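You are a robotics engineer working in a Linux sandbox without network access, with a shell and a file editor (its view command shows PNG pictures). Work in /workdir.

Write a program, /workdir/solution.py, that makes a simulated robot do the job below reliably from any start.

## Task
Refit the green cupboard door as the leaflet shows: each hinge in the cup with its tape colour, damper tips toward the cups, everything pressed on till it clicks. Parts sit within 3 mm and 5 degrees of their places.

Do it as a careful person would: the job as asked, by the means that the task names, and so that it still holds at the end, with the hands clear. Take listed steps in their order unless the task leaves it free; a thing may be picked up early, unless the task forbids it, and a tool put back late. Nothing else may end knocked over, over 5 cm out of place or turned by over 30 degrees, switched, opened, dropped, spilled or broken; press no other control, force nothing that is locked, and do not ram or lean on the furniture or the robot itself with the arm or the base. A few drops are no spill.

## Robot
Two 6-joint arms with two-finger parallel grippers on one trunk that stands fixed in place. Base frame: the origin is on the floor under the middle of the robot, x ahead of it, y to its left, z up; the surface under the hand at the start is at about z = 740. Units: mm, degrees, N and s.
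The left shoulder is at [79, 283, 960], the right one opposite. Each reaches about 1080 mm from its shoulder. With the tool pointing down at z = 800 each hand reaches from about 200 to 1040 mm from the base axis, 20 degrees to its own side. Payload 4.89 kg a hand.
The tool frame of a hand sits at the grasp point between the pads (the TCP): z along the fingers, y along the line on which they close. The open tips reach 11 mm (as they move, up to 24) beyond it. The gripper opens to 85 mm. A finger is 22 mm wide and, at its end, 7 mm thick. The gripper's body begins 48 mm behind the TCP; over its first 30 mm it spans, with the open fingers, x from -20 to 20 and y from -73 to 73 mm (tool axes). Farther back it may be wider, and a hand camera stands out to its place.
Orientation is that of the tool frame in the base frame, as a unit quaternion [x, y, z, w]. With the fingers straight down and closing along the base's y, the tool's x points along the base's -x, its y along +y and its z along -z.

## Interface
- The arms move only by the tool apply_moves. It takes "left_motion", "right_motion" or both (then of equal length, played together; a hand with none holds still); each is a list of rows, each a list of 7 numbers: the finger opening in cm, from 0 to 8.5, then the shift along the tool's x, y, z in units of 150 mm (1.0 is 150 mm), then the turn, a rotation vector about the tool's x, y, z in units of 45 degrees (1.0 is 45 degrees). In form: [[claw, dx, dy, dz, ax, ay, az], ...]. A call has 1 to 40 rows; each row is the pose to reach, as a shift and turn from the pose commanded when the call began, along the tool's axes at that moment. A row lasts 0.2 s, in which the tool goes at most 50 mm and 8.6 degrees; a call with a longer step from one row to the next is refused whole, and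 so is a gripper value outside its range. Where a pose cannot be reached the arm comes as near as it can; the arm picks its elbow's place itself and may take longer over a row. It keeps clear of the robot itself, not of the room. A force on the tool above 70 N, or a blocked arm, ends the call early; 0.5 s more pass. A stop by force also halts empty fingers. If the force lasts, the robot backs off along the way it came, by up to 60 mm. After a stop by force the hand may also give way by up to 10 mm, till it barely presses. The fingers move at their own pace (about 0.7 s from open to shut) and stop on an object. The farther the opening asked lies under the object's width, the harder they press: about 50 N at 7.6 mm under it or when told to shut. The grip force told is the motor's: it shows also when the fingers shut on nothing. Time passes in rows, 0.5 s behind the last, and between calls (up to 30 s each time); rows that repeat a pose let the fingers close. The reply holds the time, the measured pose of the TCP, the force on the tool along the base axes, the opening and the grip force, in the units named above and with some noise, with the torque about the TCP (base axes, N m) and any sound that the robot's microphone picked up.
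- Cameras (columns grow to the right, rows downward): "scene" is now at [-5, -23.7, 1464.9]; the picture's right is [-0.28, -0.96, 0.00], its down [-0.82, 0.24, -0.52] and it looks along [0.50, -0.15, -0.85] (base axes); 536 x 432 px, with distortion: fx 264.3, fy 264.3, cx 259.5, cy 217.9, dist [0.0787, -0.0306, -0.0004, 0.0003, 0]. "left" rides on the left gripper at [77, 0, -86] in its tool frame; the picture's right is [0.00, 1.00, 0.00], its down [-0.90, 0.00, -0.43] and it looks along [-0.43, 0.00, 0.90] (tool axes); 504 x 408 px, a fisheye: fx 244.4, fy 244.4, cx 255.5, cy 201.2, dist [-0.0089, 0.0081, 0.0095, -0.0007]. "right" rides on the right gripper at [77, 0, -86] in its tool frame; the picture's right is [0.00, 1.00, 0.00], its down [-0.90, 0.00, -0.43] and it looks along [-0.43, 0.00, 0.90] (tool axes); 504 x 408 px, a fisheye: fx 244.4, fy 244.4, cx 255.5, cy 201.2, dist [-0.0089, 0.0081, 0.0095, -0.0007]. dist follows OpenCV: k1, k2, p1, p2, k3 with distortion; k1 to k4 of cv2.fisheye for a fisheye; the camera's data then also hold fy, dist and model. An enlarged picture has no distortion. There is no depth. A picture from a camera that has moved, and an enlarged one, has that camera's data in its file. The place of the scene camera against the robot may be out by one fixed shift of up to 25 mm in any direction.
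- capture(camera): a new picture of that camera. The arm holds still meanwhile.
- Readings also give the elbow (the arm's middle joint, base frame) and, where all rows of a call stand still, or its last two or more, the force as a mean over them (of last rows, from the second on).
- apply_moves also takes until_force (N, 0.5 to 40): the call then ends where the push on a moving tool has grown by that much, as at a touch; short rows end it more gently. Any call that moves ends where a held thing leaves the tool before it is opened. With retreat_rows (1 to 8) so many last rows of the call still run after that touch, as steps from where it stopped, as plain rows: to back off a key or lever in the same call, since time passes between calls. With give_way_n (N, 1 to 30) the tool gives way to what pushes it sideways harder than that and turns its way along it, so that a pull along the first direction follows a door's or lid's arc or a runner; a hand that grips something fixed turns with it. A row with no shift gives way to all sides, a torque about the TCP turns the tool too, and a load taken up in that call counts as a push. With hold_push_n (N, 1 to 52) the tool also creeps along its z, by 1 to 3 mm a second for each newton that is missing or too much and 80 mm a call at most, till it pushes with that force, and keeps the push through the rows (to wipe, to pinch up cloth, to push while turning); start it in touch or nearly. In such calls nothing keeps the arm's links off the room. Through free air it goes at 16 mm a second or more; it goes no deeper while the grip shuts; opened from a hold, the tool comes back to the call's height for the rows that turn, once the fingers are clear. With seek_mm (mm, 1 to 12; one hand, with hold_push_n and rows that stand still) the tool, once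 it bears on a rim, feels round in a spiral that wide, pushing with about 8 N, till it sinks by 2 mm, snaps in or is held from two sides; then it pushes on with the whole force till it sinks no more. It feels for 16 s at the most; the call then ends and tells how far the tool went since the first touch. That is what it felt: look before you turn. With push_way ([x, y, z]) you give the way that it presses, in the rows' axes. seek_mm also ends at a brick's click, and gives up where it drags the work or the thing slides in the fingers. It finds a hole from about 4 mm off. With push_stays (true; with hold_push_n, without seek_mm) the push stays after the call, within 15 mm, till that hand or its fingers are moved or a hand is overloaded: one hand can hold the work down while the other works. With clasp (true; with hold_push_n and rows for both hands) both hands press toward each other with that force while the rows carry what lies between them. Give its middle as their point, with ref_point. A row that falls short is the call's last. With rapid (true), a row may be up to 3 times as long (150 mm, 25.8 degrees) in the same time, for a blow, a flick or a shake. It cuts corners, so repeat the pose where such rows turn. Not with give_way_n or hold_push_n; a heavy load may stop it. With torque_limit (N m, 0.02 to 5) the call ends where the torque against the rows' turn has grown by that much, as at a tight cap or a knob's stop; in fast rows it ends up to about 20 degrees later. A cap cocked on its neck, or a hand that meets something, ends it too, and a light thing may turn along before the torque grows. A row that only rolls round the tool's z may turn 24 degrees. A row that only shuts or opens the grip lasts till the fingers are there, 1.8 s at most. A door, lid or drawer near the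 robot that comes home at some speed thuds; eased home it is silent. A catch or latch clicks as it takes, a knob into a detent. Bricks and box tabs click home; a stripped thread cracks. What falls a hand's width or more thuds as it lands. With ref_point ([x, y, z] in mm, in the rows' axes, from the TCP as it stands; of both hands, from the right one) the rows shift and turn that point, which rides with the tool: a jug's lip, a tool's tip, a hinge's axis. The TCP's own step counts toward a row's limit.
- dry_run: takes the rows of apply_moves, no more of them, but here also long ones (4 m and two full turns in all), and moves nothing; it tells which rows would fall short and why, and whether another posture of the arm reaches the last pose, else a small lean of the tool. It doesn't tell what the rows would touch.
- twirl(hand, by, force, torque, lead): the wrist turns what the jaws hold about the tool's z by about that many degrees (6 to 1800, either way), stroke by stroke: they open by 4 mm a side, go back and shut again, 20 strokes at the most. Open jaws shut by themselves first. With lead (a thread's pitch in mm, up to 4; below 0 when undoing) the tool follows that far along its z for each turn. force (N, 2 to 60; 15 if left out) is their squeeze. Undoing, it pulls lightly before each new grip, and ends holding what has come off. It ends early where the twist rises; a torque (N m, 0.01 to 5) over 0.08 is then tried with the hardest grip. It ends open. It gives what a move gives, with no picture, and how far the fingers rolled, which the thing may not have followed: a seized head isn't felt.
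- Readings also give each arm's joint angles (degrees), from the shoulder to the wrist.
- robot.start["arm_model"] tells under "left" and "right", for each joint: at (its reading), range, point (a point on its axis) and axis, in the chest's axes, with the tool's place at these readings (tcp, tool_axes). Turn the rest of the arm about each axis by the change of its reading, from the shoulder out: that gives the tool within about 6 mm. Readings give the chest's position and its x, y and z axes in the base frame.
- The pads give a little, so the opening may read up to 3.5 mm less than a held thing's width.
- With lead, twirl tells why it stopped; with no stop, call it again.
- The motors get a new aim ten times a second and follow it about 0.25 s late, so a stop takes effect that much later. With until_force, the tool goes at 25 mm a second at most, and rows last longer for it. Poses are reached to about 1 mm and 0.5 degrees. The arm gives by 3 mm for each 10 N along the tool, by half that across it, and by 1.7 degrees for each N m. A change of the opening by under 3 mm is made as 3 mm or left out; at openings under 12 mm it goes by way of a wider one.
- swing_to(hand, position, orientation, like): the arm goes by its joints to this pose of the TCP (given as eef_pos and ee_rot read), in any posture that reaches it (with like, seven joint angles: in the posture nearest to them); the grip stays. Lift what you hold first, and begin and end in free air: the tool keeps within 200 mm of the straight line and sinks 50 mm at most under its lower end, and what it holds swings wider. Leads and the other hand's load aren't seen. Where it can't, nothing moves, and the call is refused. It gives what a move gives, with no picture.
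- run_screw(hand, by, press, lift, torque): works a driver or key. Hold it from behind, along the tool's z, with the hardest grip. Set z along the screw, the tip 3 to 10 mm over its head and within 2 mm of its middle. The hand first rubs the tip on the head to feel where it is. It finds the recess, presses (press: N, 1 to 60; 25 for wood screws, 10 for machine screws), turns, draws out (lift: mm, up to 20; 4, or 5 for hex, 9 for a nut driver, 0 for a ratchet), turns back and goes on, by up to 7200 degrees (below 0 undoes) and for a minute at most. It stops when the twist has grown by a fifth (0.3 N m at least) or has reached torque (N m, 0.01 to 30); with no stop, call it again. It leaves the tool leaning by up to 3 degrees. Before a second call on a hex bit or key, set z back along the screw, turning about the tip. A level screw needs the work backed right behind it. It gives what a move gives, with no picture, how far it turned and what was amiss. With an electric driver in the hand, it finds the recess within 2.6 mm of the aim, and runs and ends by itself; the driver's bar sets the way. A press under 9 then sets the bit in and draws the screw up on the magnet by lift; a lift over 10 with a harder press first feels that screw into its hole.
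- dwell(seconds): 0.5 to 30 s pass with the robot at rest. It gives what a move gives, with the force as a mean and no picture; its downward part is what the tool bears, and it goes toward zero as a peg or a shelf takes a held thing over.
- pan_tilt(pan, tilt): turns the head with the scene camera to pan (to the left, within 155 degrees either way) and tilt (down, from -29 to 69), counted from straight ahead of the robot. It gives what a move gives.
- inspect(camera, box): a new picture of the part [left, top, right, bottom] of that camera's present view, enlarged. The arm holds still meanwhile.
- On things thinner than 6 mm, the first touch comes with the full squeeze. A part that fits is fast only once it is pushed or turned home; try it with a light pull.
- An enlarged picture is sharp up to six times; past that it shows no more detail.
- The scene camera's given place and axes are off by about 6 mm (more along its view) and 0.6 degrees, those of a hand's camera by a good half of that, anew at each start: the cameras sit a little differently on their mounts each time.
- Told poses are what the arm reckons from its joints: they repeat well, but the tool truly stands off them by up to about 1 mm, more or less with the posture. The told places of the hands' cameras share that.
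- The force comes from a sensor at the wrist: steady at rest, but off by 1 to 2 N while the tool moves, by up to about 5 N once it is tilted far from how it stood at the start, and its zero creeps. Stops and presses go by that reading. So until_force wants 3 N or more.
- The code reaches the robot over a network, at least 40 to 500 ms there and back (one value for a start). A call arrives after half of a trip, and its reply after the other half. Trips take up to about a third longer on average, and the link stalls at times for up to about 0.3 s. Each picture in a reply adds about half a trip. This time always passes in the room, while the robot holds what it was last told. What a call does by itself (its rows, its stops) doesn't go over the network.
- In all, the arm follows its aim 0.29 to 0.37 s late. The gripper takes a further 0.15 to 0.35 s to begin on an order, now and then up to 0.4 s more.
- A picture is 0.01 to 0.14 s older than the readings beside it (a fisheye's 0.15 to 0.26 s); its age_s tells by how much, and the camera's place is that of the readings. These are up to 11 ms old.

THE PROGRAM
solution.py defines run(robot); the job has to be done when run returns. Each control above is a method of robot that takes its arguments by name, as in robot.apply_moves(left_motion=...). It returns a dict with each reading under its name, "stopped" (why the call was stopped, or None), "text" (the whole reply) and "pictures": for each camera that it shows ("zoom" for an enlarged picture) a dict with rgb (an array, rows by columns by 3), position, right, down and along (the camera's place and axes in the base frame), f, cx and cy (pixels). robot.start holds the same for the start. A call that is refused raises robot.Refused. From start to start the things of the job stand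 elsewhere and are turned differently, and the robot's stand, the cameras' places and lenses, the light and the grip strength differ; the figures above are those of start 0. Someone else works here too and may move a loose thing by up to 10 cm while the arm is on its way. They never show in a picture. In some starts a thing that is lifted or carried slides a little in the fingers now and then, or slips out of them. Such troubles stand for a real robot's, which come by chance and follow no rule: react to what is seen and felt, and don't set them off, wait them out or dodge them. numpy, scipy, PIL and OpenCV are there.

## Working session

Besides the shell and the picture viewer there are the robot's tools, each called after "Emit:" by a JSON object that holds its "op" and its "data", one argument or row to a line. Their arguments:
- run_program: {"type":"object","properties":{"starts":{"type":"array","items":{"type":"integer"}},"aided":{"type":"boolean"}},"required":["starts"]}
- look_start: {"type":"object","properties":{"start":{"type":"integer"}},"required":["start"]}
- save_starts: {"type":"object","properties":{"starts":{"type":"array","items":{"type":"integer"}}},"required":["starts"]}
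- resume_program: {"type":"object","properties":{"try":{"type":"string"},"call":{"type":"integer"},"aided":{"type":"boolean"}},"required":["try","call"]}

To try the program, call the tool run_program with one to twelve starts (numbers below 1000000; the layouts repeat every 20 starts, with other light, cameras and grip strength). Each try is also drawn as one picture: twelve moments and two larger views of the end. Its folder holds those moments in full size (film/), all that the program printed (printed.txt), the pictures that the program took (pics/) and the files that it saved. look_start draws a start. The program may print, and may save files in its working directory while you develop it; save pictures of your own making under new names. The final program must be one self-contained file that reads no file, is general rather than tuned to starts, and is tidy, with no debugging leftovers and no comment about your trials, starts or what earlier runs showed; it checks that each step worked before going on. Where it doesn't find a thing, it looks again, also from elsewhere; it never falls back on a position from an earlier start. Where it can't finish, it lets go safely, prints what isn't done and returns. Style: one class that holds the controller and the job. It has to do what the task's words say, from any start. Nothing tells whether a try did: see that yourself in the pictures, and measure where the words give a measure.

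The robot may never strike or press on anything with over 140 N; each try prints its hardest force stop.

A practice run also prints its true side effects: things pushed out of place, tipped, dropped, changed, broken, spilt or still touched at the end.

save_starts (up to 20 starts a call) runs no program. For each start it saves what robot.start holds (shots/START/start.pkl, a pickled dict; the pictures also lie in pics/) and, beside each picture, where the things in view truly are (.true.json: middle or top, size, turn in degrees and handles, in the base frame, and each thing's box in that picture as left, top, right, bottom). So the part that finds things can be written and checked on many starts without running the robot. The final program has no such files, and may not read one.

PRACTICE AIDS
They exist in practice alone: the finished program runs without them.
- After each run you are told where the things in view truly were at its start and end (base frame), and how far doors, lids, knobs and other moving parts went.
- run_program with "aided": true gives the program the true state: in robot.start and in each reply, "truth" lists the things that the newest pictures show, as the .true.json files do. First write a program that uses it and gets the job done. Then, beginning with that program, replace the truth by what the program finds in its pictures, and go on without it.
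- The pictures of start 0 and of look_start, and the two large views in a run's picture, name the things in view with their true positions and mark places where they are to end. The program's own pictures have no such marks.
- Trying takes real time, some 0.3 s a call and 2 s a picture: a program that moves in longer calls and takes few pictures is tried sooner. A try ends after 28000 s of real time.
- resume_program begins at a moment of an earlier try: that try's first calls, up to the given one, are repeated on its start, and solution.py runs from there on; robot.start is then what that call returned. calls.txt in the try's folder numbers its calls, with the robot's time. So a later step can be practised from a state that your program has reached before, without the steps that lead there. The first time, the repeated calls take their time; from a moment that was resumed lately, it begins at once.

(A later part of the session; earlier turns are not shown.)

Emit:
{"op": "run_program", "data": {
  "starts": [21,23,24,26,29,30,31,32,33,34,35,36],
  "aided": true
}}

```text
start 21: the program ran to its end; ended at 1246 s after 706 calls; force stops 0; side effects: none; picture: runs/018_start21/film.png
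truly, at the start (base frame, mm): blue taped hinge middle [538.0, 170.0, 761.0], turned -168.0 degrees; yellow taped hinge middle [472.0, -542.0, 751.0], turned 4.0 degrees; flange cover middle [544.0, 44.0, 745.0], turned 29.0 degrees; flange cover middle [291.0, -393.0, 755.0], turned 54.0 degrees; hinge damper middle [382.0, 82.0, 752.0], turned -111.0 degrees; hinge damper middle [353.0, -524.0, 752.0], turned 109.0 degrees; arm cover middle [312.0, 244.0, 747.0], turned -85.0 degrees; arm cover middle [439.0, -378.0, 757.0], turned -77.0 degrees; door buffer middle [215.0, -62.0, 747.0], turned -41.0 degrees; door buffer middle [408.0, -338.0, 747.0], turned -165.0 degrees; leaflet middle [737.0, -139.0, 873.0], turned -79.0 degrees; green cupboard door middle [375.0, -130.0, 761.0], turned -90.0 degrees; fittings board middle [405.0, 155.0, 752.0], turned -90.0 degrees; fittings board middle [405.0, -415.0, 752.0], turned -90.0 degrees
truly, at the end (base frame, mm): blue taped hinge middle [508.0, -25.0, 776.0], turned -90.0 degrees; yellow taped hinge middle [508.0, -235.0, 776.0], turned -90.0 degrees; flange cover middle [453.0, -25.0, 777.0], turned -90.0 degrees; flange cover middle [452.0, -235.0, 777.0], turned -90.0 degrees; hinge damper middle [491.0, -25.0, 793.0], turned -90.0 degrees; hinge damper middle [491.0, -235.0, 793.0], turned -90.0 degrees; arm cover middle [529.0, -25.0, 788.0], turned -89.0 degrees; arm cover middle [528.0, -235.0, 788.0], turned 90.0 degrees; door buffer middle [215.0, -62.0, 747.0], turned -41.0 degrees; door buffer middle [349.0, -128.0, 778.0], turned 120.0 degrees
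Trying again: there is no way to grip the buffer.
Trying again: there is no way to grip the buffer.
Trying again: there is no way to grip the buffer.
Trying again: there is no way to grip the buffer.
Trying again: there is no way to grip the buffer.
Trying again: there is no way to grip the buffer.
Trying again: there is no way to grip the buffer.
Trying again: there is no way to grip the buffer.
Trying again: there is no way to grip the buffer.
Trying again: there is no way to grip the buffer.
Trying again: there is no way to grip the buffer.
Trying again: there is no way to grip the buffer.
Trying again: there is no way to grip the buffer.
Giving up: the buffer could not be fitted.
Not done: left buffer, right buffer.
real 2028 cpu 118

start 23: the program ran to its end; ended at 1816 s after 1007 calls; force stops 0; side effects: none; picture: runs/018_start23/film.png
truly, at the start (base frame, mm): blue taped hinge middle [568.0, -19.0, 761.0], turned -6.0 degrees; yellow taped hinge middle [522.0, -534.0, 766.0], turned -90.0 degrees; flange cover middle [351.0, 26.0, 755.0], turned 172.0 degrees; flange cover middle [306.0, -691.0, 745.0], turned 8.0 degrees; hinge damper middle [484.0, 7.0, 762.0], turned -79.0 degrees; hinge damper middle [219.0, -318.0, 752.0], turned -100.0 degrees; arm cover middle [293.0, -42.0, 757.0], turned -49.0 degrees; arm cover middle [208.0, -444.0, 747.0], turned -111.0 degrees; door buffer middle [254.0, 97.0, 747.0], turned 124.0 degrees; door buffer middle [223.0, -616.0, 747.0], turned -51.0 degrees; knurled piston nut middle [440.0, -980.0, 875.0], turned -90.0 degrees; brass gland middle [440.0, -980.0, 855.0], turned -90.0 degrees; blue packing ring middle [440.0, -980.0, 843.0], turned -90.0 degrees; leather packing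 ring middle [440.0, -980.0, 832.0], turned -90.0 degrees; blue packing ring middle [440.0, -980.0, 821.0], turned -90.0 degrees; new piston seal middle [440.0, -980.0, 809.0], turned -90.0 degrees
truly, at the end (base frame, mm): blue taped hinge middle [508.0, -175.0, 776.0], turned -90.0 degrees; yellow taped hinge middle [508.0, -384.0, 776.0], turned -90.0 degrees; flange cover middle [453.0, -174.0, 777.0], turned -90.0 degrees; flange cover middle [452.0, -384.0, 777.0], turned 90.0 degrees; hinge damper middle [491.0, -175.0, 793.0], turned -90.0 degrees; hinge damper middle [490.0, -385.0, 793.0], turned -90.0 degrees; arm cover middle [529.0, -175.0, 788.0], turned -91.0 degrees; arm cover middle [528.0, -384.0, 788.0], turned -90.0 degrees; door buffer middle [254.0, 97.0, 747.0], turned 124.0 degrees; door buffer middle [286.0, -428.0, 774.0], turned -160.0 degrees
Trying again: the arm cover no longer lies where it was seen.
Trying again: there is no room for the finger tips.
Trying again: there is no room for the finger tips.
Trying again: there is no room for the finger tips.
Trying again: there is no room for the finger tips.
Trying again: there is no room for the finger tips.
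Trying again: there is no room for the finger tips.
Trying again: there is no room for the finger tips.
Trying again: there is no room for the finger tips.
Trying again: there is no room for the finger tips.
Trying again: there is no room for the finger tips.
Trying again: there is no room for the finger tips.
Trying again: there is no room for the finger tips.
Trying again: there is no room for the finger tips.
Giving up: the buffer could not be fitted.
Not done: left buffer, right buffer.
real 2978 cpu 153

start 24: the program ran to its end; ended at 1322 s after 646 calls; force stops 0; side effects: none; picture: runs/018_start24/film.png
truly, at the start (base frame, mm): blue taped hinge middle [542.0, 52.0, 761.0], turned 88.0 degrees; yellow taped hinge middle [449.0, -581.0, 758.0], turned 176.0 degrees; flange cover middle [281.0, 68.0, 745.0], turned 115.0 degrees; flange cover middle [309.0, -461.0, 754.0], turned -96.0 degrees; hinge damper middle [431.0, 68.0, 762.0], turned 164.0 degrees; hinge damper middle [265.0, -336.0, 752.0], turned -18.0 degrees; arm cover middle [499.0, 166.0, 751.0], turned 50.0 degrees; door buffer middle [270.0, -80.0, 747.0], turned 109.0 degrees; door buffer middle [292.0, -400.0, 747.0], turned -160.0 degrees; leaflet middle [789.0, -218.0, 873.0], turned -96.0 degrees; green cupboard door middle [425.0, -180.0, 761.0], turned -90.0 degrees; fittings board middle [455.0, 105.0, 752.0], turned -90.0 degrees
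truly, at the end (base frame, mm): blue taped hinge middle [556.0, -75.0, 776.0], turned -90.0 degrees; yellow taped hinge middle [557.0, -285.0, 776.0], turned -90.0 degrees; flange cover middle [501.0, -75.0, 777.0], turned 90.0 degrees; flange cover middle [501.0, -285.0, 777.0], turned -90.0 degrees; hinge damper middle [540.0, -75.0, 793.0], turned -90.0 degrees; hinge damper middle [540.0, -285.0, 793.0], turned -90.0 degrees; arm cover middle [578.0, -75.0, 788.0], turned 90.0 degrees; arm cover middle [578.0, -284.0, 788.0], turned 91.0 degrees; door buffer middle [336.0, -30.0, 773.0], turned 47.0 degrees; door buffer middle [336.0, -330.0, 773.0], turned -111.0 degrees
Trying again: the buffer no longer lies where it was seen.
The door is refitted.
real 2136 cpu 116

start 26: the program ran to its end; ended at 1081 s after 600 calls; force stops 0; side effects: none; picture: runs/018_start26/film.png
truly, at the start (base frame, mm): blue taped hinge middle [535.0, 85.0, 761.0], turned 77.0 degrees; yellow taped hinge middle [674.0, -484.0, 755.0], turned 38.0 degrees; flange cover middle [692.0, -81.0, 745.0], turned -89.0 degrees; flange cover middle [421.0, -514.0, 755.0], turned 138.0 degrees; hinge damper middle [417.0, 83.0, 762.0], turned 58.0 degrees; hinge damper middle [663.0, -360.0, 752.0], turned -100.0 degrees; arm cover middle [314.0, 7.0, 747.0], turned -12.0 degrees; arm cover middle [315.0, -329.0, 747.0], turned -155.0 degrees; door buffer middle [589.0, 197.0, 747.0], turned 38.0 degrees; door buffer middle [465.0, -399.0, 747.0], turned 143.0 degrees; green cupboard door middle [475.0, -180.0, 761.0], turned -90.0 degrees; fittings board middle [515.0, 107.0, 752.0], turned -90.0 degrees; fittings board middle [519.0, -511.0, 752.0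], turned -80.0 degrees; leaflet middle [857.0, -132.0, 873.0], turned -91.0 degrees
truly, at the end (base frame, mm): blue taped hinge middle [606.0, -74.0, 776.0], turned -89.0 degrees; yellow taped hinge middle [609.0, -284.0, 776.0], turned -89.0 degrees; flange cover middle [551.0, -75.0, 777.0], turned -90.0 degrees; flange cover middle [553.0, -285.0, 777.0], turned 91.0 degrees; hinge damper middle [590.0, -74.0, 793.0], turned -91.0 degrees; hinge damper middle [591.0, -284.0, 793.0], turned -89.0 degrees; arm cover middle [628.0, -74.0, 788.0], turned 90.0 degrees; arm cover middle [629.0, -284.0, 788.0], turned -90.0 degrees; door buffer middle [386.0, -31.0, 773.0], turned 119.0 degrees; door buffer middle [388.0, -331.0, 773.0], turned -105.0 degrees
The door is refitted.
real 1882 cpu 100

start 29: the program ran to its end; ended at 1229 s after 663 calls; force stops 0; side effects: none; picture: runs/018_start29/film.png
truly, at the start (base frame, mm): blue taped hinge middle [555.0, 230.0, 761.0], turned -80.0 degrees; yellow taped hinge middle [594.0, -381.0, 766.0], turned -37.0 degrees; flange cover middle [379.0, 295.0, 745.0], turned -128.0 degrees; flange cover middle [621.0, -215.0, 745.0], turned 55.0 degrees; hinge damper middle [602.0, 152.0, 762.0], turned 174.0 degrees; hinge damper middle [416.0, -506.0, 752.0], turned -109.0 degrees; arm cover middle [483.0, 123.0, 752.0], turned -172.0 degrees; arm cover middle [267.0, -329.0, 747.0], turned -21.0 degrees; door buffer middle [283.0, 156.0, 747.0], turned 141.0 degrees; door buffer middle [285.0, -134.0, 747.0], turned -68.0 degrees; leaflet middle [777.0, -59.0, 873.0], turned -91.0 degrees; green cupboard door middle [425.0, -80.0, 761.0], turned -90.0 degrees; fittings board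 middle [464.0, 188.0, 752.0], turned -86.0 degrees; fittings board middle [494.0, -397.0, 752.0], turned -71.0 degrees
truly, at the end (base frame, mm): blue taped hinge middle [557.0, 26.0, 776.0], turned -90.0 degrees; yellow taped hinge middle [559.0, -184.0, 776.0], turned -90.0 degrees; flange cover middle [502.0, 26.0, 777.0], turned 90.0 degrees; flange cover middle [503.0, -184.0, 777.0], turned 90.0 degrees; hinge damper middle [541.0, 26.0, 793.0], turned -90.0 degrees; hinge damper middle [541.0, -184.0, 793.0], turned -89.0 degrees; arm cover middle [579.0, 26.0, 788.0], turned 91.0 degrees; arm cover middle [579.0, -184.0, 788.0], turned 90.0 degrees; door buffer middle [337.0, 70.0, 773.0], turned 90.0 degrees; door buffer middle [338.0, -230.0, 773.0], turned -75.0 degrees
Trying again: the buffer no longer lies where it was seen.
The door is refitted.
real 2116 cpu 108

start 30: the program ran to its end; ended at 1596 s after 697 calls; force stops 0; side effects: none; picture: runs/018_start30/film.png
truly, at the start (base frame, mm): blue taped hinge middle [607.0, 175.0, 766.0], turned 128.0 degrees; yellow taped hinge middle [753.0, -366.0, 751.0], turned -152.0 degrees; flange cover middle [653.0, 35.0, 745.0], turned 34.0 degrees; flange cover middle [516.0, -424.0, 755.0], turned 7.0 degrees; hinge damper middle [359.0, 236.0, 752.0], turned -158.0 degrees; hinge damper middle [439.0, -567.0, 752.0], turned 152.0 degrees; arm cover middle [420.0, 243.0, 747.0], turned 86.0 degrees; arm cover middle [655.0, -524.0, 747.0], turned -39.0 degrees; door buffer middle [323.0, 99.0, 747.0], turned 12.0 degrees; door buffer middle [453.0, -340.0, 747.0], turned 136.0 degrees; green cupboard door middle [475.0, -130.0, 761.0], turned -90.0 degrees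; fittings board middle [505.0, 155.0, 752.0], turned -90.0 degrees; leaflet middle [825.0, -55.0, 873.0], turned -95.0 degrees; fittings board middle [505.0, -415.0, 752.0], turned -90.0 degrees
truly, at the end (base frame, mm): blue taped hinge middle [608.0, -26.0, 776.0], turned -90.0 degrees; yellow taped hinge middle [609.0, -235.0, 776.0], turned -90.0 degrees; flange cover middle [553.0, -26.0, 777.0], turned -90.0 degrees; flange cover middle [553.0, -236.0, 777.0], turned 90.0 degrees; hinge damper middle [592.0, -26.0, 793.0], turned -90.0 degrees; hinge damper middle [592.0, -236.0, 793.0], turned -90.0 degrees; arm cover middle [629.0, -26.0, 788.0], turned -90.0 degrees; arm cover middle [629.0, -235.0, 788.0], turned -90.0 degrees; door buffer middle [388.0, 19.0, 773.0], turned 45.0 degrees; door buffer middle [453.0, -340.0, 747.0], turned 136.0 degrees
Trying again: there is no way to grip the buffer.
Trying again: there is no way to grip the buffer.
Trying again: there is no way to grip the buffer.
Trying again: there is no way to grip the buffer.
Trying again: there is no way to grip the buffer.
Trying again: there is no way to grip the buffer.
Trying again: there is no way to grip the buffer.
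Trying again: there is no way to grip the buffer.
Trying again: there is no way to grip the buffer.
Trying again: there is no way to grip the buffer.
Trying again: there is no way to grip the buffer.
Trying again: there is no way to grip the buffer.
Trying again: there is no way to grip the buffer.
Trying again: there is no way to grip the buffer.
Giving up: the buffer could not be fitted.
Not done: right buffer.
real 2418 cpu 164

start 31: the program ran to its end; ended at 1245 s after 644 calls; force stops 0; side effects: none; picture: runs/018_start31/film.png
truly, at the start (base frame, mm): blue taped hinge middle [576.0, 146.0, 753.0], turned 38.0 degrees; yellow taped hinge middle [531.0, -435.0, 761.0], turned 108.0 degrees; flange cover middle [262.0, -35.0, 745.0], turned -96.0 degrees; flange cover middle [407.0, -569.0, 745.0], turned -170.0 degrees; hinge damper middle [392.0, 61.0, 762.0], turned -134.0 degrees; hinge damper middle [287.0, -427.0, 752.0], turned -153.0 degrees; arm cover middle [387.0, 209.0, 747.0], turned 68.0 degrees; arm cover middle [499.0, -584.0, 747.0], turned 133.0 degrees; door buffer middle [314.0, 195.0, 747.0], turned 131.0 degrees; door buffer middle [285.0, -216.0, 747.0], turned 119.0 degrees; leaflet middle [772.0, -199.0, 873.0], turned -104.0 degrees; green cupboard door middle [425.0, -180.0, 761.0], turned -90.0 degrees; fittings board middle [436.0, 87.0, 752.0], turned -84.0 degrees
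truly, at the end (base frame, mm): blue taped hinge middle [557.0, -75.0, 776.0], turned -90.0 degrees; yellow taped hinge middle [558.0, -286.0, 776.0], turned -90.0 degrees; flange cover middle [502.0, -76.0, 777.0], turned 90.0 degrees; flange cover middle [502.0, -285.0, 777.0], turned 90.0 degrees; hinge damper middle [541.0, -75.0, 793.0], turned -90.0 degrees; hinge damper middle [541.0, -286.0, 793.0], turned -90.0 degrees; arm cover middle [579.0, -75.0, 788.0], turned 90.0 degrees; arm cover middle [579.0, -286.0, 788.0], turned -90.0 degrees; door buffer middle [337.0, -31.0, 773.0], turned 45.0 degrees; door buffer middle [337.0, -331.0, 773.0], turned -109.0 degrees
The door is refitted.
real 2147 cpu 102

start 32: the program ran to its end; ended at 1411 s after 737 calls; force stops 0; side effects: none; picture: runs/018_start32/film.png
truly, at the start (base frame, mm): blue taped hinge middle [589.0, 20.0, 759.0], turned -18.0 degrees; yellow taped hinge middle [609.0, -674.0, 755.0], turned 41.0 degrees; flange cover middle [732.0, 79.0, 745.0], turned -179.0 degrees; flange cover middle [365.0, -603.0, 745.0], turned 115.0 degrees; hinge damper middle [383.0, 70.0, 752.0], turned -13.0 degrees; hinge damper middle [702.0, -468.0, 752.0], turned -167.0 degrees; arm cover middle [380.0, -78.0, 747.0], turned -27.0 degrees; arm cover middle [439.0, -556.0, 753.0], turned 90.0 degrees; door buffer middle [388.0, -134.0, 747.0], turned 50.0 degrees; door buffer middle [430.0, -677.0, 747.0], turned 103.0 degrees; green cupboard door middle [525.0, -280.0, 761.0], turned -90.0 degrees; fittings board middle [573.0, -7.0, 752.0], turned -91.0 degrees; fittings board middle [597.0, -590.0, 752.0], turned -90.0 degrees; leaflet middle [904.0, -399.0,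 873.0], turned -85.0 degrees
truly, at the end (base frame, mm): blue taped hinge middle [658.0, -175.0, 776.0], turned -90.0 degrees; yellow taped hinge middle [659.0, -386.0, 776.0], turned -90.0 degrees; flange cover middle [603.0, -176.0, 777.0], turned 90.0 degrees; flange cover middle [603.0, -386.0, 777.0], turned 90.0 degrees; hinge damper middle [641.0, -175.0, 793.0], turned -90.0 degrees; hinge damper middle [641.0, -386.0, 793.0], turned -90.0 degrees; arm cover middle [679.0, -386.0, 788.0], turned 90.0 degrees; arm cover middle [679.0, -175.0, 788.0], turned 90.0 degrees; door buffer middle [388.0, -134.0, 747.0], turned 50.0 degrees
Trying again: there is no way to grip the buffer.
Trying again: there is no way to grip the buffer.
Trying again: there is no way to grip the buffer.
Trying again: there is no way to grip the buffer.
Trying again: there is no way to grip the buffer.
Trying again: there is no way to grip the buffer.
Trying again: there is no way to grip the buffer.
Trying again: there is no way to grip the buffer.
Trying again: there is no way to grip the buffer.
Trying again: there is no way to grip the buffer.
Trying again: there is no way to grip the buffer.
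Trying again: there is no way to grip the buffer.
Trying again: there is no way to grip the buffer.
Trying again: there is no way to grip the buffer.
Giving up: the buffer could not be fitted.
Not done: left buffer.
real 2293 cpu 184

start 33: the program ran to its end; ended at 1753 s after 751 calls; force stops 0; side effects: none; picture: runs/018_start33/film.png
truly, at the start (base frame, mm): blue taped hinge middle [585.0, 155.0, 766.0], turned -90.0 degrees; yellow taped hinge middle [634.0, -499.0, 751.0], turned 126.0 degrees; flange cover middle [676.0, 45.0, 745.0], turned 151.0 degrees; flange cover middle [479.0, -461.0, 755.0], turned 165.0 degrees; hinge damper middle [523.0, 228.0, 752.0], turned 30.0 degrees; hinge damper middle [338.0, -410.0, 756.0], turned -150.0 degrees; arm cover middle [620.0, 242.0, 747.0], turned 153.0 degrees; arm cover middle [413.0, -532.0, 747.0], turned 92.0 degrees; door buffer middle [378.0, 262.0, 747.0], turned 7.0 degrees; door buffer middle [533.0, -335.0, 747.0], turned 167.0 degrees; green cupboard door middle [475.0, -130.0, 761.0], turned -90.0 degrees; fittings board middle [505.0, 155.0, 752.0], turned -90.0 degrees; leaflet middle [848.0, -140.0, 873.0], turned -85.0 degrees
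truly, at the end (base frame, mm): blue taped hinge middle [608.0, -25.0, 776.0], turned -90.0 degrees; yellow taped hinge middle [609.0, -235.0, 776.0], turned -90.0 degrees; flange cover middle [553.0, -25.0, 777.0], turned -90.0 degrees; flange cover middle [553.0, -235.0, 777.0], turned -90.0 degrees; hinge damper middle [592.0, -235.0, 793.0], turned -90.0 degrees; hinge damper middle [592.0, -25.0, 793.0], turned -90.0 degrees; arm cover middle [629.0, -26.0, 788.0], turned 89.0 degrees; arm cover middle [629.0, -235.0, 788.0], turned 90.0 degrees; door buffer middle [388.0, 20.0, 773.0], turned 44.0 degrees; door buffer middle [388.0, -280.0, 773.0], turned -112.0 degrees
Trying again: the right hand did not get there (stopped in row 19 (right hand): the held thing left the tool; the commanded pose is now the measured one).
The door is refitted.
real 2653 cpu 122

start 34: the program ran to its end; ended at 1192 s after 656 calls; force stops 0; side effects: none; picture: runs/018_start34/film.png
truly, at the start (base frame, mm): blue taped hinge middle [534.0, 138.0, 766.0], turned -13.0 degrees; yellow taped hinge middle [438.0, -543.0, 751.0], turned 14.0 degrees; flange cover middle [358.0, 183.0, 754.0], turned 110.0 degrees; flange cover middle [572.0, -266.0, 745.0], turned -117.0 degrees; hinge damper middle [243.0, 228.0, 752.0], turned -26.0 degrees; hinge damper middle [378.0, -341.0, 752.0], turned -91.0 degrees; arm cover middle [227.0, -89.0, 747.0], turned 96.0 degrees; arm cover middle [213.0, -285.0, 747.0], turned -18.0 degrees; door buffer middle [216.0, 180.0, 747.0], turned -171.0 degrees; door buffer middle [225.0, -181.0, 747.0], turned -113.0 degrees; leaflet middle [769.0, -52.0, 873.0], turned -89.0 degrees; green cupboard door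 middle [375.0, -130.0, 761.0], turned -90.0 degrees; fittings board middle [412.0, 134.0, 752.0], turned -89.0 degrees
truly, at the end (base frame, mm): blue taped hinge middle [507.0, -25.0, 776.0], turned -90.0 degrees; yellow taped hinge middle [507.0, -234.0, 776.0], turned -90.0 degrees; flange cover middle [452.0, -25.0, 777.0], turned 90.0 degrees; flange cover middle [451.0, -235.0, 777.0], turned -90.0 degrees; hinge damper middle [490.0, -25.0, 793.0], turned -91.0 degrees; hinge damper middle [490.0, -235.0, 793.0], turned -90.0 degrees; arm cover middle [528.0, -25.0, 788.0], turned 90.0 degrees; arm cover middle [528.0, -234.0, 788.0], turned -90.0 degrees; door buffer middle [287.0, 20.0, 773.0], turned 45.0 degrees; door buffer middle [286.0, -280.0, 773.0], turned -76.0 degrees
The door is refitted.
real 1977 cpu 105

start 35: the program ran to its end; ended at 1397 s after 748 calls; force stops 0; side effects: none; picture: runs/018_start35/film.png
truly, at the start (base frame, mm): blue taped hinge middle [556.0, 49.0, 751.0], turned 26.0 degrees; yellow taped hinge middle [504.0, -450.0, 756.0], turned 155.0 degrees; flange cover middle [407.0, 279.0, 751.0], turned -126.0 degrees; flange cover middle [229.0, -270.0, 745.0], turned -74.0 degrees; hinge damper middle [593.0, 247.0, 752.0], turned 41.0 degrees; hinge damper middle [336.0, -466.0, 752.0], turned -153.0 degrees; arm cover middle [396.0, 140.0, 751.0], turned 104.0 degrees; arm cover middle [313.0, -295.0, 751.0], turned 124.0 degrees; door buffer middle [238.0, 9.0, 747.0], turned 106.0 degrees; door buffer middle [215.0, -135.0, 747.0], turned -90.0 degrees; leaflet middle [771.0, -109.0, 873.0], turned -92.0 degrees; green cupboard door middle [375.0, -80.0, 761.0], turned -90.0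 degrees; fittings board middle [405.0, 205.0, 752.0], turned -90.0 degrees
truly, at the end (base frame, mm): blue taped hinge middle [507.0, 26.0, 776.0], turned -90.0 degrees; yellow taped hinge middle [508.0, -184.0, 776.0], turned -90.0 degrees; flange cover middle [452.0, 26.0, 777.0], turned -90.0 degrees; flange cover middle [452.0, -184.0, 777.0], turned 90.0 degrees; hinge damper middle [491.0, 26.0, 793.0], turned -90.0 degrees; hinge damper middle [491.0, -184.0, 793.0], turned -91.0 degrees; arm cover middle [529.0, 26.0, 788.0], turned -90.0 degrees; arm cover middle [529.0, -184.0, 788.0], turned -90.0 degrees; door buffer middle [287.0, 71.0, 773.0], turned 65.0 degrees; door buffer middle [287.0, -229.0, 773.0], turned -78.0 degrees
Trying again: the flange cover no longer lies where it was seen.
Trying again: the damper no longer lies where it was seen.
The door is refitted.
real 2348 cpu 124

start 36: the program ran to its end; ended at 1150 s after 637 calls; force stops 0; side effects: none; picture: runs/018_start36/film.png
truly, at the start (base frame, mm): blue taped hinge middle [687.0, 191.0, 763.0], turned 76.0 degrees; yellow taped hinge middle [602.0, -456.0, 755.0], turned -3.0 degrees; flange cover middle [681.0, 81.0, 745.0], turned 89.0 degrees; flange cover middle [377.0, -118.0, 745.0], turned 111.0 degrees; hinge damper middle [568.0, 289.0, 759.0], turned -31.0 degrees; hinge damper middle [530.0, -314.0, 752.0], turned -87.0 degrees; arm cover middle [545.0, 203.0, 757.0], turned -110.0 degrees; arm cover middle [602.0, -352.0, 751.0], turned 47.0 degrees; door buffer middle [410.0, 243.0, 747.0], turned -129.0 degrees; door buffer middle [405.0, -287.0, 747.0], turned 138.0 degrees; green cupboard door middle [525.0, -80.0,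 761.0], turned -90.0 degrees; leaflet middle [884.0, -104.0, 873.0], turned -102.0 degrees; fittings board middle [598.0, 217.0, 752.0], turned -92.0 degrees; fittings board middle [545.0, -413.0, 752.0], turned -91.0 degrees
truly, at the end (base frame, mm): blue taped hinge middle [656.0, 24.0, 776.0], turned -90.0 degrees; yellow taped hinge middle [657.0, -186.0, 776.0], turned -90.0 degrees; flange cover middle [601.0, 24.0, 777.0], turned 90.0 degrees; flange cover middle [601.0, -186.0, 777.0], turned 90.0 degrees; hinge damper middle [640.0, 24.0, 793.0], turned -90.0 degrees; hinge damper middle [640.0, -186.0, 793.0], turned -90.0 degrees; arm cover middle [678.0, 24.0, 788.0], turned -90.0 degrees; arm cover middle [678.0, -186.0, 788.0], turned 90.0 degrees; door buffer middle [436.0, 69.0, 773.0], turned 45.0 degrees; door buffer middle [437.0, -231.0, 773.0], turned -90.0 degrees
Trying again: the damper no longer lies where it was seen.
The door is refitted.
real 1916 cpu 113
```

```bash
cd /workdir; wc -l dev/*.py; cat dev/b dev/sum dev/o; cat dev/g4.py
```

```text
    61 dev/base.py
    68 dev/dbg.py
    19 dev/e1.py
    26 dev/e2.py
    44 dev/e3.py
    38 dev/e4.py
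    10 dev/e5.py
     5 dev/e6.py
    13 dev/e7.py
     5 dev/e8.py
    30 dev/e9.py
     4 dev/ed.py
   114 dev/g0.py
   249 dev/g1.py
    84 dev/g2.py
   351 dev/g3.py
   208 dev/g4.py
   432 dev/g5.py
   384 dev/g6.py
    24 dev/geo_hinge.py
    42 dev/geo_rest.py
   103 dev/lib.py
    17 dev/mont.py
    52 dev/off.py
    44 dev/t_find.py
    56 dev/x0.py
  2483 total
#!/bin/bash
cd /workdir; cat dev/g[0-6].py dev/dbg.py dev/${1:-e8}.py > solution.py; python3 -m py_compile solution.py && echo built
#!/usr/bin/env python3
# short summary of runs: dev/sum 018
import sys,glob,re
for d in sorted(glob.glob(f'/workdir/runs/{sys.argv[1]}*'),key=lambda d:int(d.split('start')[1])):
    try: L=open(d+'/log.txt').read().split('\n')
    except OSError: continue
    N=[l[4:] for l in L if l.startswith('  >')]
    print(d.split('/')[-1],'dry',sum(' dry ' in l for l in L),'seek',sum(n.startswith('seek') for n in N),'searches',sum(n.startswith('outline') for n in N)//5,
          'staged',[n.split(' False')[0][5:] for n in N if n.startswith('plan') and 'False' in n],'aside',[n.split(' cost')[0][6:] for n in N if n.startswith('aside')],
          'maxcost',max([float(m) for n in N if n.startswith(('plan','aside')) for m in re.findall(r'cost ([\d.]+)',n)] or [0]))
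    for n in N:
        if 'TROUBLE' in n or 'NO VIEWS' in n: print('     ',n[:110])
    for l in L:
        if 'passed its limit' in l or 'thud' in l or 'blocked' in l or 'out of reach' in l: print('     ',l[:200])
#!/bin/bash
# run a snippet (stdin) with the solution code and offline tools
cd /workdir; cat dev/g[0-9].py dev/off.py - > /tmp/o_$$.py; OMP_NUM_THREADS=1 python3 /tmp/o_$$.py "$@"; rm /tmp/o_$$.py


# ---------------------------------------------------------------- room for the hand

FULL_OPENING = 85.0


def finger_reach(opening):
    """How far the finger tips stand out beyond the TCP."""
    return float(np.sqrt(57.5 ** 2 - (opening / 2 - 5.5) ** 2) - 33)


@functools.lru_cache(None)
def finger_shape(opening):
    inner, tip, solids = opening / 2, finger_reach(opening), []
    for s in SIDES:
        solids += [box((-11, 11), (s * inner, s * (inner + 7.5)), (tip - 37.5, tip)),
                   box((-7.5, 7.5), (s * (inner + 7.5), s * (inner + 14)), (tip - 37, tip - 5)),
                   box((-15, 15), (s * inner, s * (inner + 32)), (tip - 62, tip - 37), spacing=50)]
    return shape(solids + [box((-22, 22), (-75, 75), (-85, -42), spacing=50)])


@functools.lru_cache(None)
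def gripper_shape(opening):
    """The fingers with the gripper's body and the camera."""
    return shape(finger_shape(opening).solids + [box((-41, 41), (-44, 44), (-150, -76), spacing=50),
                                                 box((-58, 103), (-30, 30), (-116, -73), spacing=50)])


def boxes_of(things):
    return (np.concatenate([pose @ body.frames for body, pose in things]),
            np.concatenate([body.halves for body, _ in things]))


def box_gaps(first, first_halves, second, second_halves):
    """The widest gap along any separating axis, for pairs of boxes."""
    a, b = first[:, :3, :3].transpose(0, 2, 1), second[:, :3, :3].transpose(0, 2, 1)
    crossed = np.cross(a[:, :, None], b[:, None]).reshape(-1, 9, 3)
    length = np.linalg.norm(crossed, axis=2, keepdims=True)
    axes = np.concatenate([a, b, np.where(length > 0.01, crossed / (length + 1e-9), a[:, :1])], 1)
    extent = lambda rot, halves: (np.abs(axes @ rot.transpose(0, 2, 1)) @ halves[..., None])[..., 0]
    distance = np.abs(axes @ (first[:, :3, 3] - second[:, :3, 3])[..., None])[..., 0]
    return (distance - extent(a, first_halves) - extent(b, second_halves)).max(1)


def clearance(frames, halves, obstacles, enough):
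    """The least gap, up to `enough`, between each set of moving boxes and the obstacles."""
    gaps = np.full(len(frames), float(enough))
    extent = (np.abs(frames[..., :3, :3]) @ halves[..., None])[..., 0] + enough
    low, high = frames[..., :3, 3] - extent, frames[..., :3, 3] + extent
    for other, other_half in zip(*obstacles):
        other_extent = np.abs(other[:3, :3]) @ other_half
        near = ((low < other[:3, 3] + other_extent) & (high > other[:3, 3] - other_extent)).all(2)
        sets, members = np.nonzero(near & (gaps > -1)[:, None])
        if len(sets):
            np.minimum.at(gaps, sets, box_gaps(frames[sets, members], halves[members],
                                               np.broadcast_to(other, (len(sets), 4, 4)), other_half[None]))
    return gaps


def arm_boxes(arm, poses, links):
    """Boxes round the upper arm, the forearm and the three wrist housings."""
    elbow, wrist_start, wrist, centre = links.transpose(1, 0, 2)
    aside = wrist - wrist_start
    starts = np.stack([arm.base + aside, elbow, wrist_start, wrist, centre], 1)
    ends = np.stack([elbow + aside, wrist_start, wrist, centre, poses[:, :3, 3] - 150 * poses[:, :3, 2]], 1)
    along = unit(ends - starts)
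    across = unit(np.cross(along, Z + 1e-3 * X))
    frames = np.tile(np.eye(4), (*along.shape[:2], 1, 1))
    frames[..., :3, :] = np.stack([along, across, np.cross(along, across), (starts + ends) / 2], -1)
    frames[:, 4, :3, 3] -= 30 * along[:, 4]
    lengths = np.array([arm.upper + 140, arm.fore + 100, abs(arm.offset) + 100, arm.wrist + 110, arm.tool - 90])
    return frames, np.column_stack([lengths / 2, [70, 50, 50, 50, 50], [70, 50, 50, 50, 50]])


def room(arm, poses, opening, obstacles, load=None, enough=12):
    """For tool poses: the gap to the obstacles, and the margin of the arm's reach."""
    _, margin, links = solve_arm(arm, poses)
    for pose in arm.barred:
        margin[(np.linalg.norm(((poses - pose) @ [[0, 80], [0, 0], [-arm.tool, -90], [1, 1]])[:, :3], axis=1)
                < (45, 70)).all(1)] = -1
    frames, halves = boxes_of([(gripper_shape(round(opening)), np.eye(4))] + ([load] if load else []))
    arm_frames, arm_halves = arm_boxes(arm, poses, links)
    frames = np.concatenate([poses[:, None] @ frames, arm_frames[:, 1:]], 1)
    gaps = np.full(len(poses), -1.0)
    gaps[margin > 0] = clearance(frames[margin > 0], np.vstack([halves, arm_halves[1:]]), obstacles, enough)
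    return gaps, margin


def glide(arm, a, b, step=35.0, turn_step=7.0):
    """Tool poses on the straight way from a to b, along which the last joint turns evenly."""
    first, last = solve_arm(arm, [a, b])[0][:, 5]
    axis, angle = unit(np.cross(a[:3, 2], b[:3, 2])), angle_between(a[:3, 2], b[:3, 2])
    count = int(max(apart(a, b)[0] / step, apart(a, b)[1] / turn_step)) + 1
    while True:
        shares = np.arange(1, count + 1) / count
        poses = [frame((turn(axis, angle * k) @ a)[:3, :3], a[:3, 3] + (b[:3, 3] - a[:3, 3]) * k) for k in shares]
        rolls = solve_arm(arm, poses)[0][:, 5]
        poses = [p @ turn(Z, arm.side * (roll - first - (last - first) * k)) for p, k, roll in zip(poses, shares, rolls)]
        worst = max(apart(p, q)[1] for p, q in zip([a] + poses, poses))
        if worst <= turn_step or count > 300:
            return poses if worst <= turn_step else None
        count = int(count * worst / turn_step) + 1


def line(a, b, step):
    """Poses on a short way from a to b."""
    change = untwist(inverse(a) @ b)
    count = int(max(np.linalg.norm(change[:3]) / step, np.degrees(np.linalg.norm(change[3:])) / 4)) + 1
    return [a @ twist(change * k / count) for k in range(1, count + 1)]


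# ---------------------------------------------------------------- ways to hold the parts

def face_points(low, high):
    """Points a millimetre apart on the rectangle between two corners."""
    return np.array(list(itertools.product(*(np.arange(a + 0.5, b) if b > a else [a] for a, b in zip(low, high)))))


def list_grasps(body, axis, width, face, balance, ample, least=0.22, angle_step=10, final=True):
    """Grasps that close along an axis of the part; face is what the pads may touch, seen in its middle plane."""
    found = []
    for angle, flip in itertools.product(range(-180, 180, angle_step), (0, 180)):
        down = carry(turn(axis, angle), np.roll(axis, 1))
        rot = frame(np.column_stack([np.cross(axis, down), axis, down])) @ turn(Z, flip)
        points, middle = face @ rot[:3, :3], rot[:3, 0] @ balance
        for across in middle + np.arange(-30, 31, 3 if len(face) < 100 else 5):
            under = points[np.abs(points[:, 0] - across) < 11]
            if not len(under):
                continue
            for tip in np.arange(under[:, 2].min() + 3.5, under[:, 2].max() + 7, 2.0)[:10]:
                touched = under[under[:, 2] < tip]
                if len(touched) > least * ample:
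                    cost = 2.5 * max(0, 1 - len(touched) / ample) ** 2 + ((touched[:, 0].mean() - middle) / 22) ** 2
                    cost += 0.02 * max(0, tip - points[:, 2].max()) + 0.01 * abs(across - middle)
                    found.append((rot @ shift(across, points[0, 1], tip - finger_reach(width)), cost))
    poses, costs = map(np.array, zip(*found))
    hand = gripper_shape(round(width + 2))
    free = clearance(poses[:, None] @ hand.frames, hand.halves, boxes_of([(body, np.eye(4))]), 1) > 0.3
    keep = free & (costs < 2.2)
    return Record(poses=poses[keep], costs=costs[keep], axis=axis, width=width, balance=balance, final=final)


def prepare_handling():
    """For each kind: its grasps, its place on a cup, the way in, and the faces it can be put down on."""
    HINGE.grasps = [list_grasps(HINGE, Y, 18.2, face_points((11, 0, 5), (85, 0, 18)), (26, 0, 12), 220)]
    FLANGE_COVER.grasps = [
        list_grasps(FLANGE_COVER, Y, 70, face_points((-10, 0, 0.5), (10, 0, 9.5)), (0, 0, 6), 140),
        list_grasps(FLANGE_COVER, X, 23, face_points((0, -33, 4), (0, 33, 9.5)), (0, 0, 6), 110)]
    DAMPER.grasps = [
        list_grasps(DAMPER, Y, 25, face_points((-13, 0, 0.5), (13, 0, 22.5)), (0, 0, 15), 300),
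        list_grasps(DAMPER, X, 40.5, face_points((-5.8, -4.5, 13.5), (-5.8, 4.5, 22.5)), (0, 0, 18), 81, 0.9,
                    final=False)]
    end_face = face_points((0, -12, 0.5), (0, 12, 13))
    end_face = end_face[(np.abs(end_face[:, 1]) > 9.5) | (end_face[:, 2] > 10)]
    ARM_COVER.grasps = [list_grasps(ARM_COVER, Y, 25, face_points((-13, 0, 0.5), (13, 0, 12.5)), (0, 0, 9), 190),
                        list_grasps(ARM_COVER, X, 26.9, end_face, (0, 0, 9), 90, 0.4, final=False)]
    BUFFER.grasps = [
        list_grasps(BUFFER, Y, 14, face_points((-4, 0, 0), (4, 0, 9)), (0, 0, 4.5), 72, 0.6, 4),
        list_grasps(BUFFER, Z, 18.1, face_points((-4, -4, 1.8), (4, 4, 1.8)), (0, 0, 1.8), 64, 0.8, final=False)]
    for body, seat, entry, top in ((HINGE, (0, 0, 0.9), 11.3, (-9.5, 0, 1.6)), (FLANGE_COVER, (-10.4, 0, -0.4), 12, (0, 0, 10.6)),
                                   (DAMPER, (34.4, 0, 9.6), 10, (0, 0, 24.1)), (ARM_COVER, (66.5, 0, 9.4), 10, (0, 0, 13.3)),
                                   (BUFFER, (0, 0, 0.3), 7.3, (0, 0, 10.9))):
        body.seat, body.entry, body.top = np.array(seat, float), entry, np.array(top)
        body.slack, body.proud = (2.0, 4.0) if body is BUFFER else (0.0, 2.5)
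    HINGE.rests = [(turn(Y, -9)[:3, 2], 0)]
    FLANGE_COVER.rests = ARM_COVER.rests = [(Z, 0), (X, 1), (-X, 1), (-Z, 2)]
    DAMPER.rests = [(Z, 0), (-X, 1), (Y, 1), (-Y, 1), (-Z, 2)]
    BUFFER.rests = [(X, 0), (-Z, 1)]


def equivalents(body, pose, spins=24):
    """The poses in which a symmetric part looks the same."""
    return np.array([pose @ turn(Z, angle) for angle in np.linspace(0, 360, body.turns or spins, endpoint=False)])


def middle_of(part):
    return carry(part.pose, part.body.centre)


def stances(part, family, final):
    """Poses from which to plan a grasp, with a price: the part's own, and one into which the jaws may right it."""
    up = part.pose[2, :3]
    if not part.body.turns:
        level = part.pose @ turn(Z, np.degrees(np.arctan2(up[1], up[0])))
        angles = (0,) if family.axis[2] else (0, -10, 10, -20, 20) if abs(up[2]) < 0.8 else range(0, 180, 30)
        return [(level @ turn(Z, angle), 0) for angle in angles]
    slope = abs(angle_between(family.axis, up) - 90)
    if final or not 8 < slope < 36:
        return [(part.pose, 0)]
    righting = tipped(family.axis, family.axis - up * (up @ family.axis))
    return [(part.pose, 0), (part.pose @ shift(family.balance) @ righting @ inverse(shift(family.balance)), 0.5 + slope / 30)]


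def rank_of(part):
    """How many turns over the part is from lying right."""
    return max(part.body.rests, key=lambda rest: rest[0] @ part.pose[2, :3])[1] if part.body.turns else 0


def tilts(poses):
    """How far the tool leans from pointing straight down."""
    return np.degrees(np.arccos(np.clip(-poses[..., 2, 2], -1, 1)))


def tightness(gaps, margins):
    """A cost for little room and for joints near their ends."""
    cost = 1.5 * np.maximum(0, 1 - gaps / 3) ** 2 + np.maximum(0, 1 - margins / 12) ** 2
    return np.where((gaps > 0.5) & (margins > 2), cost, np.inf)
```

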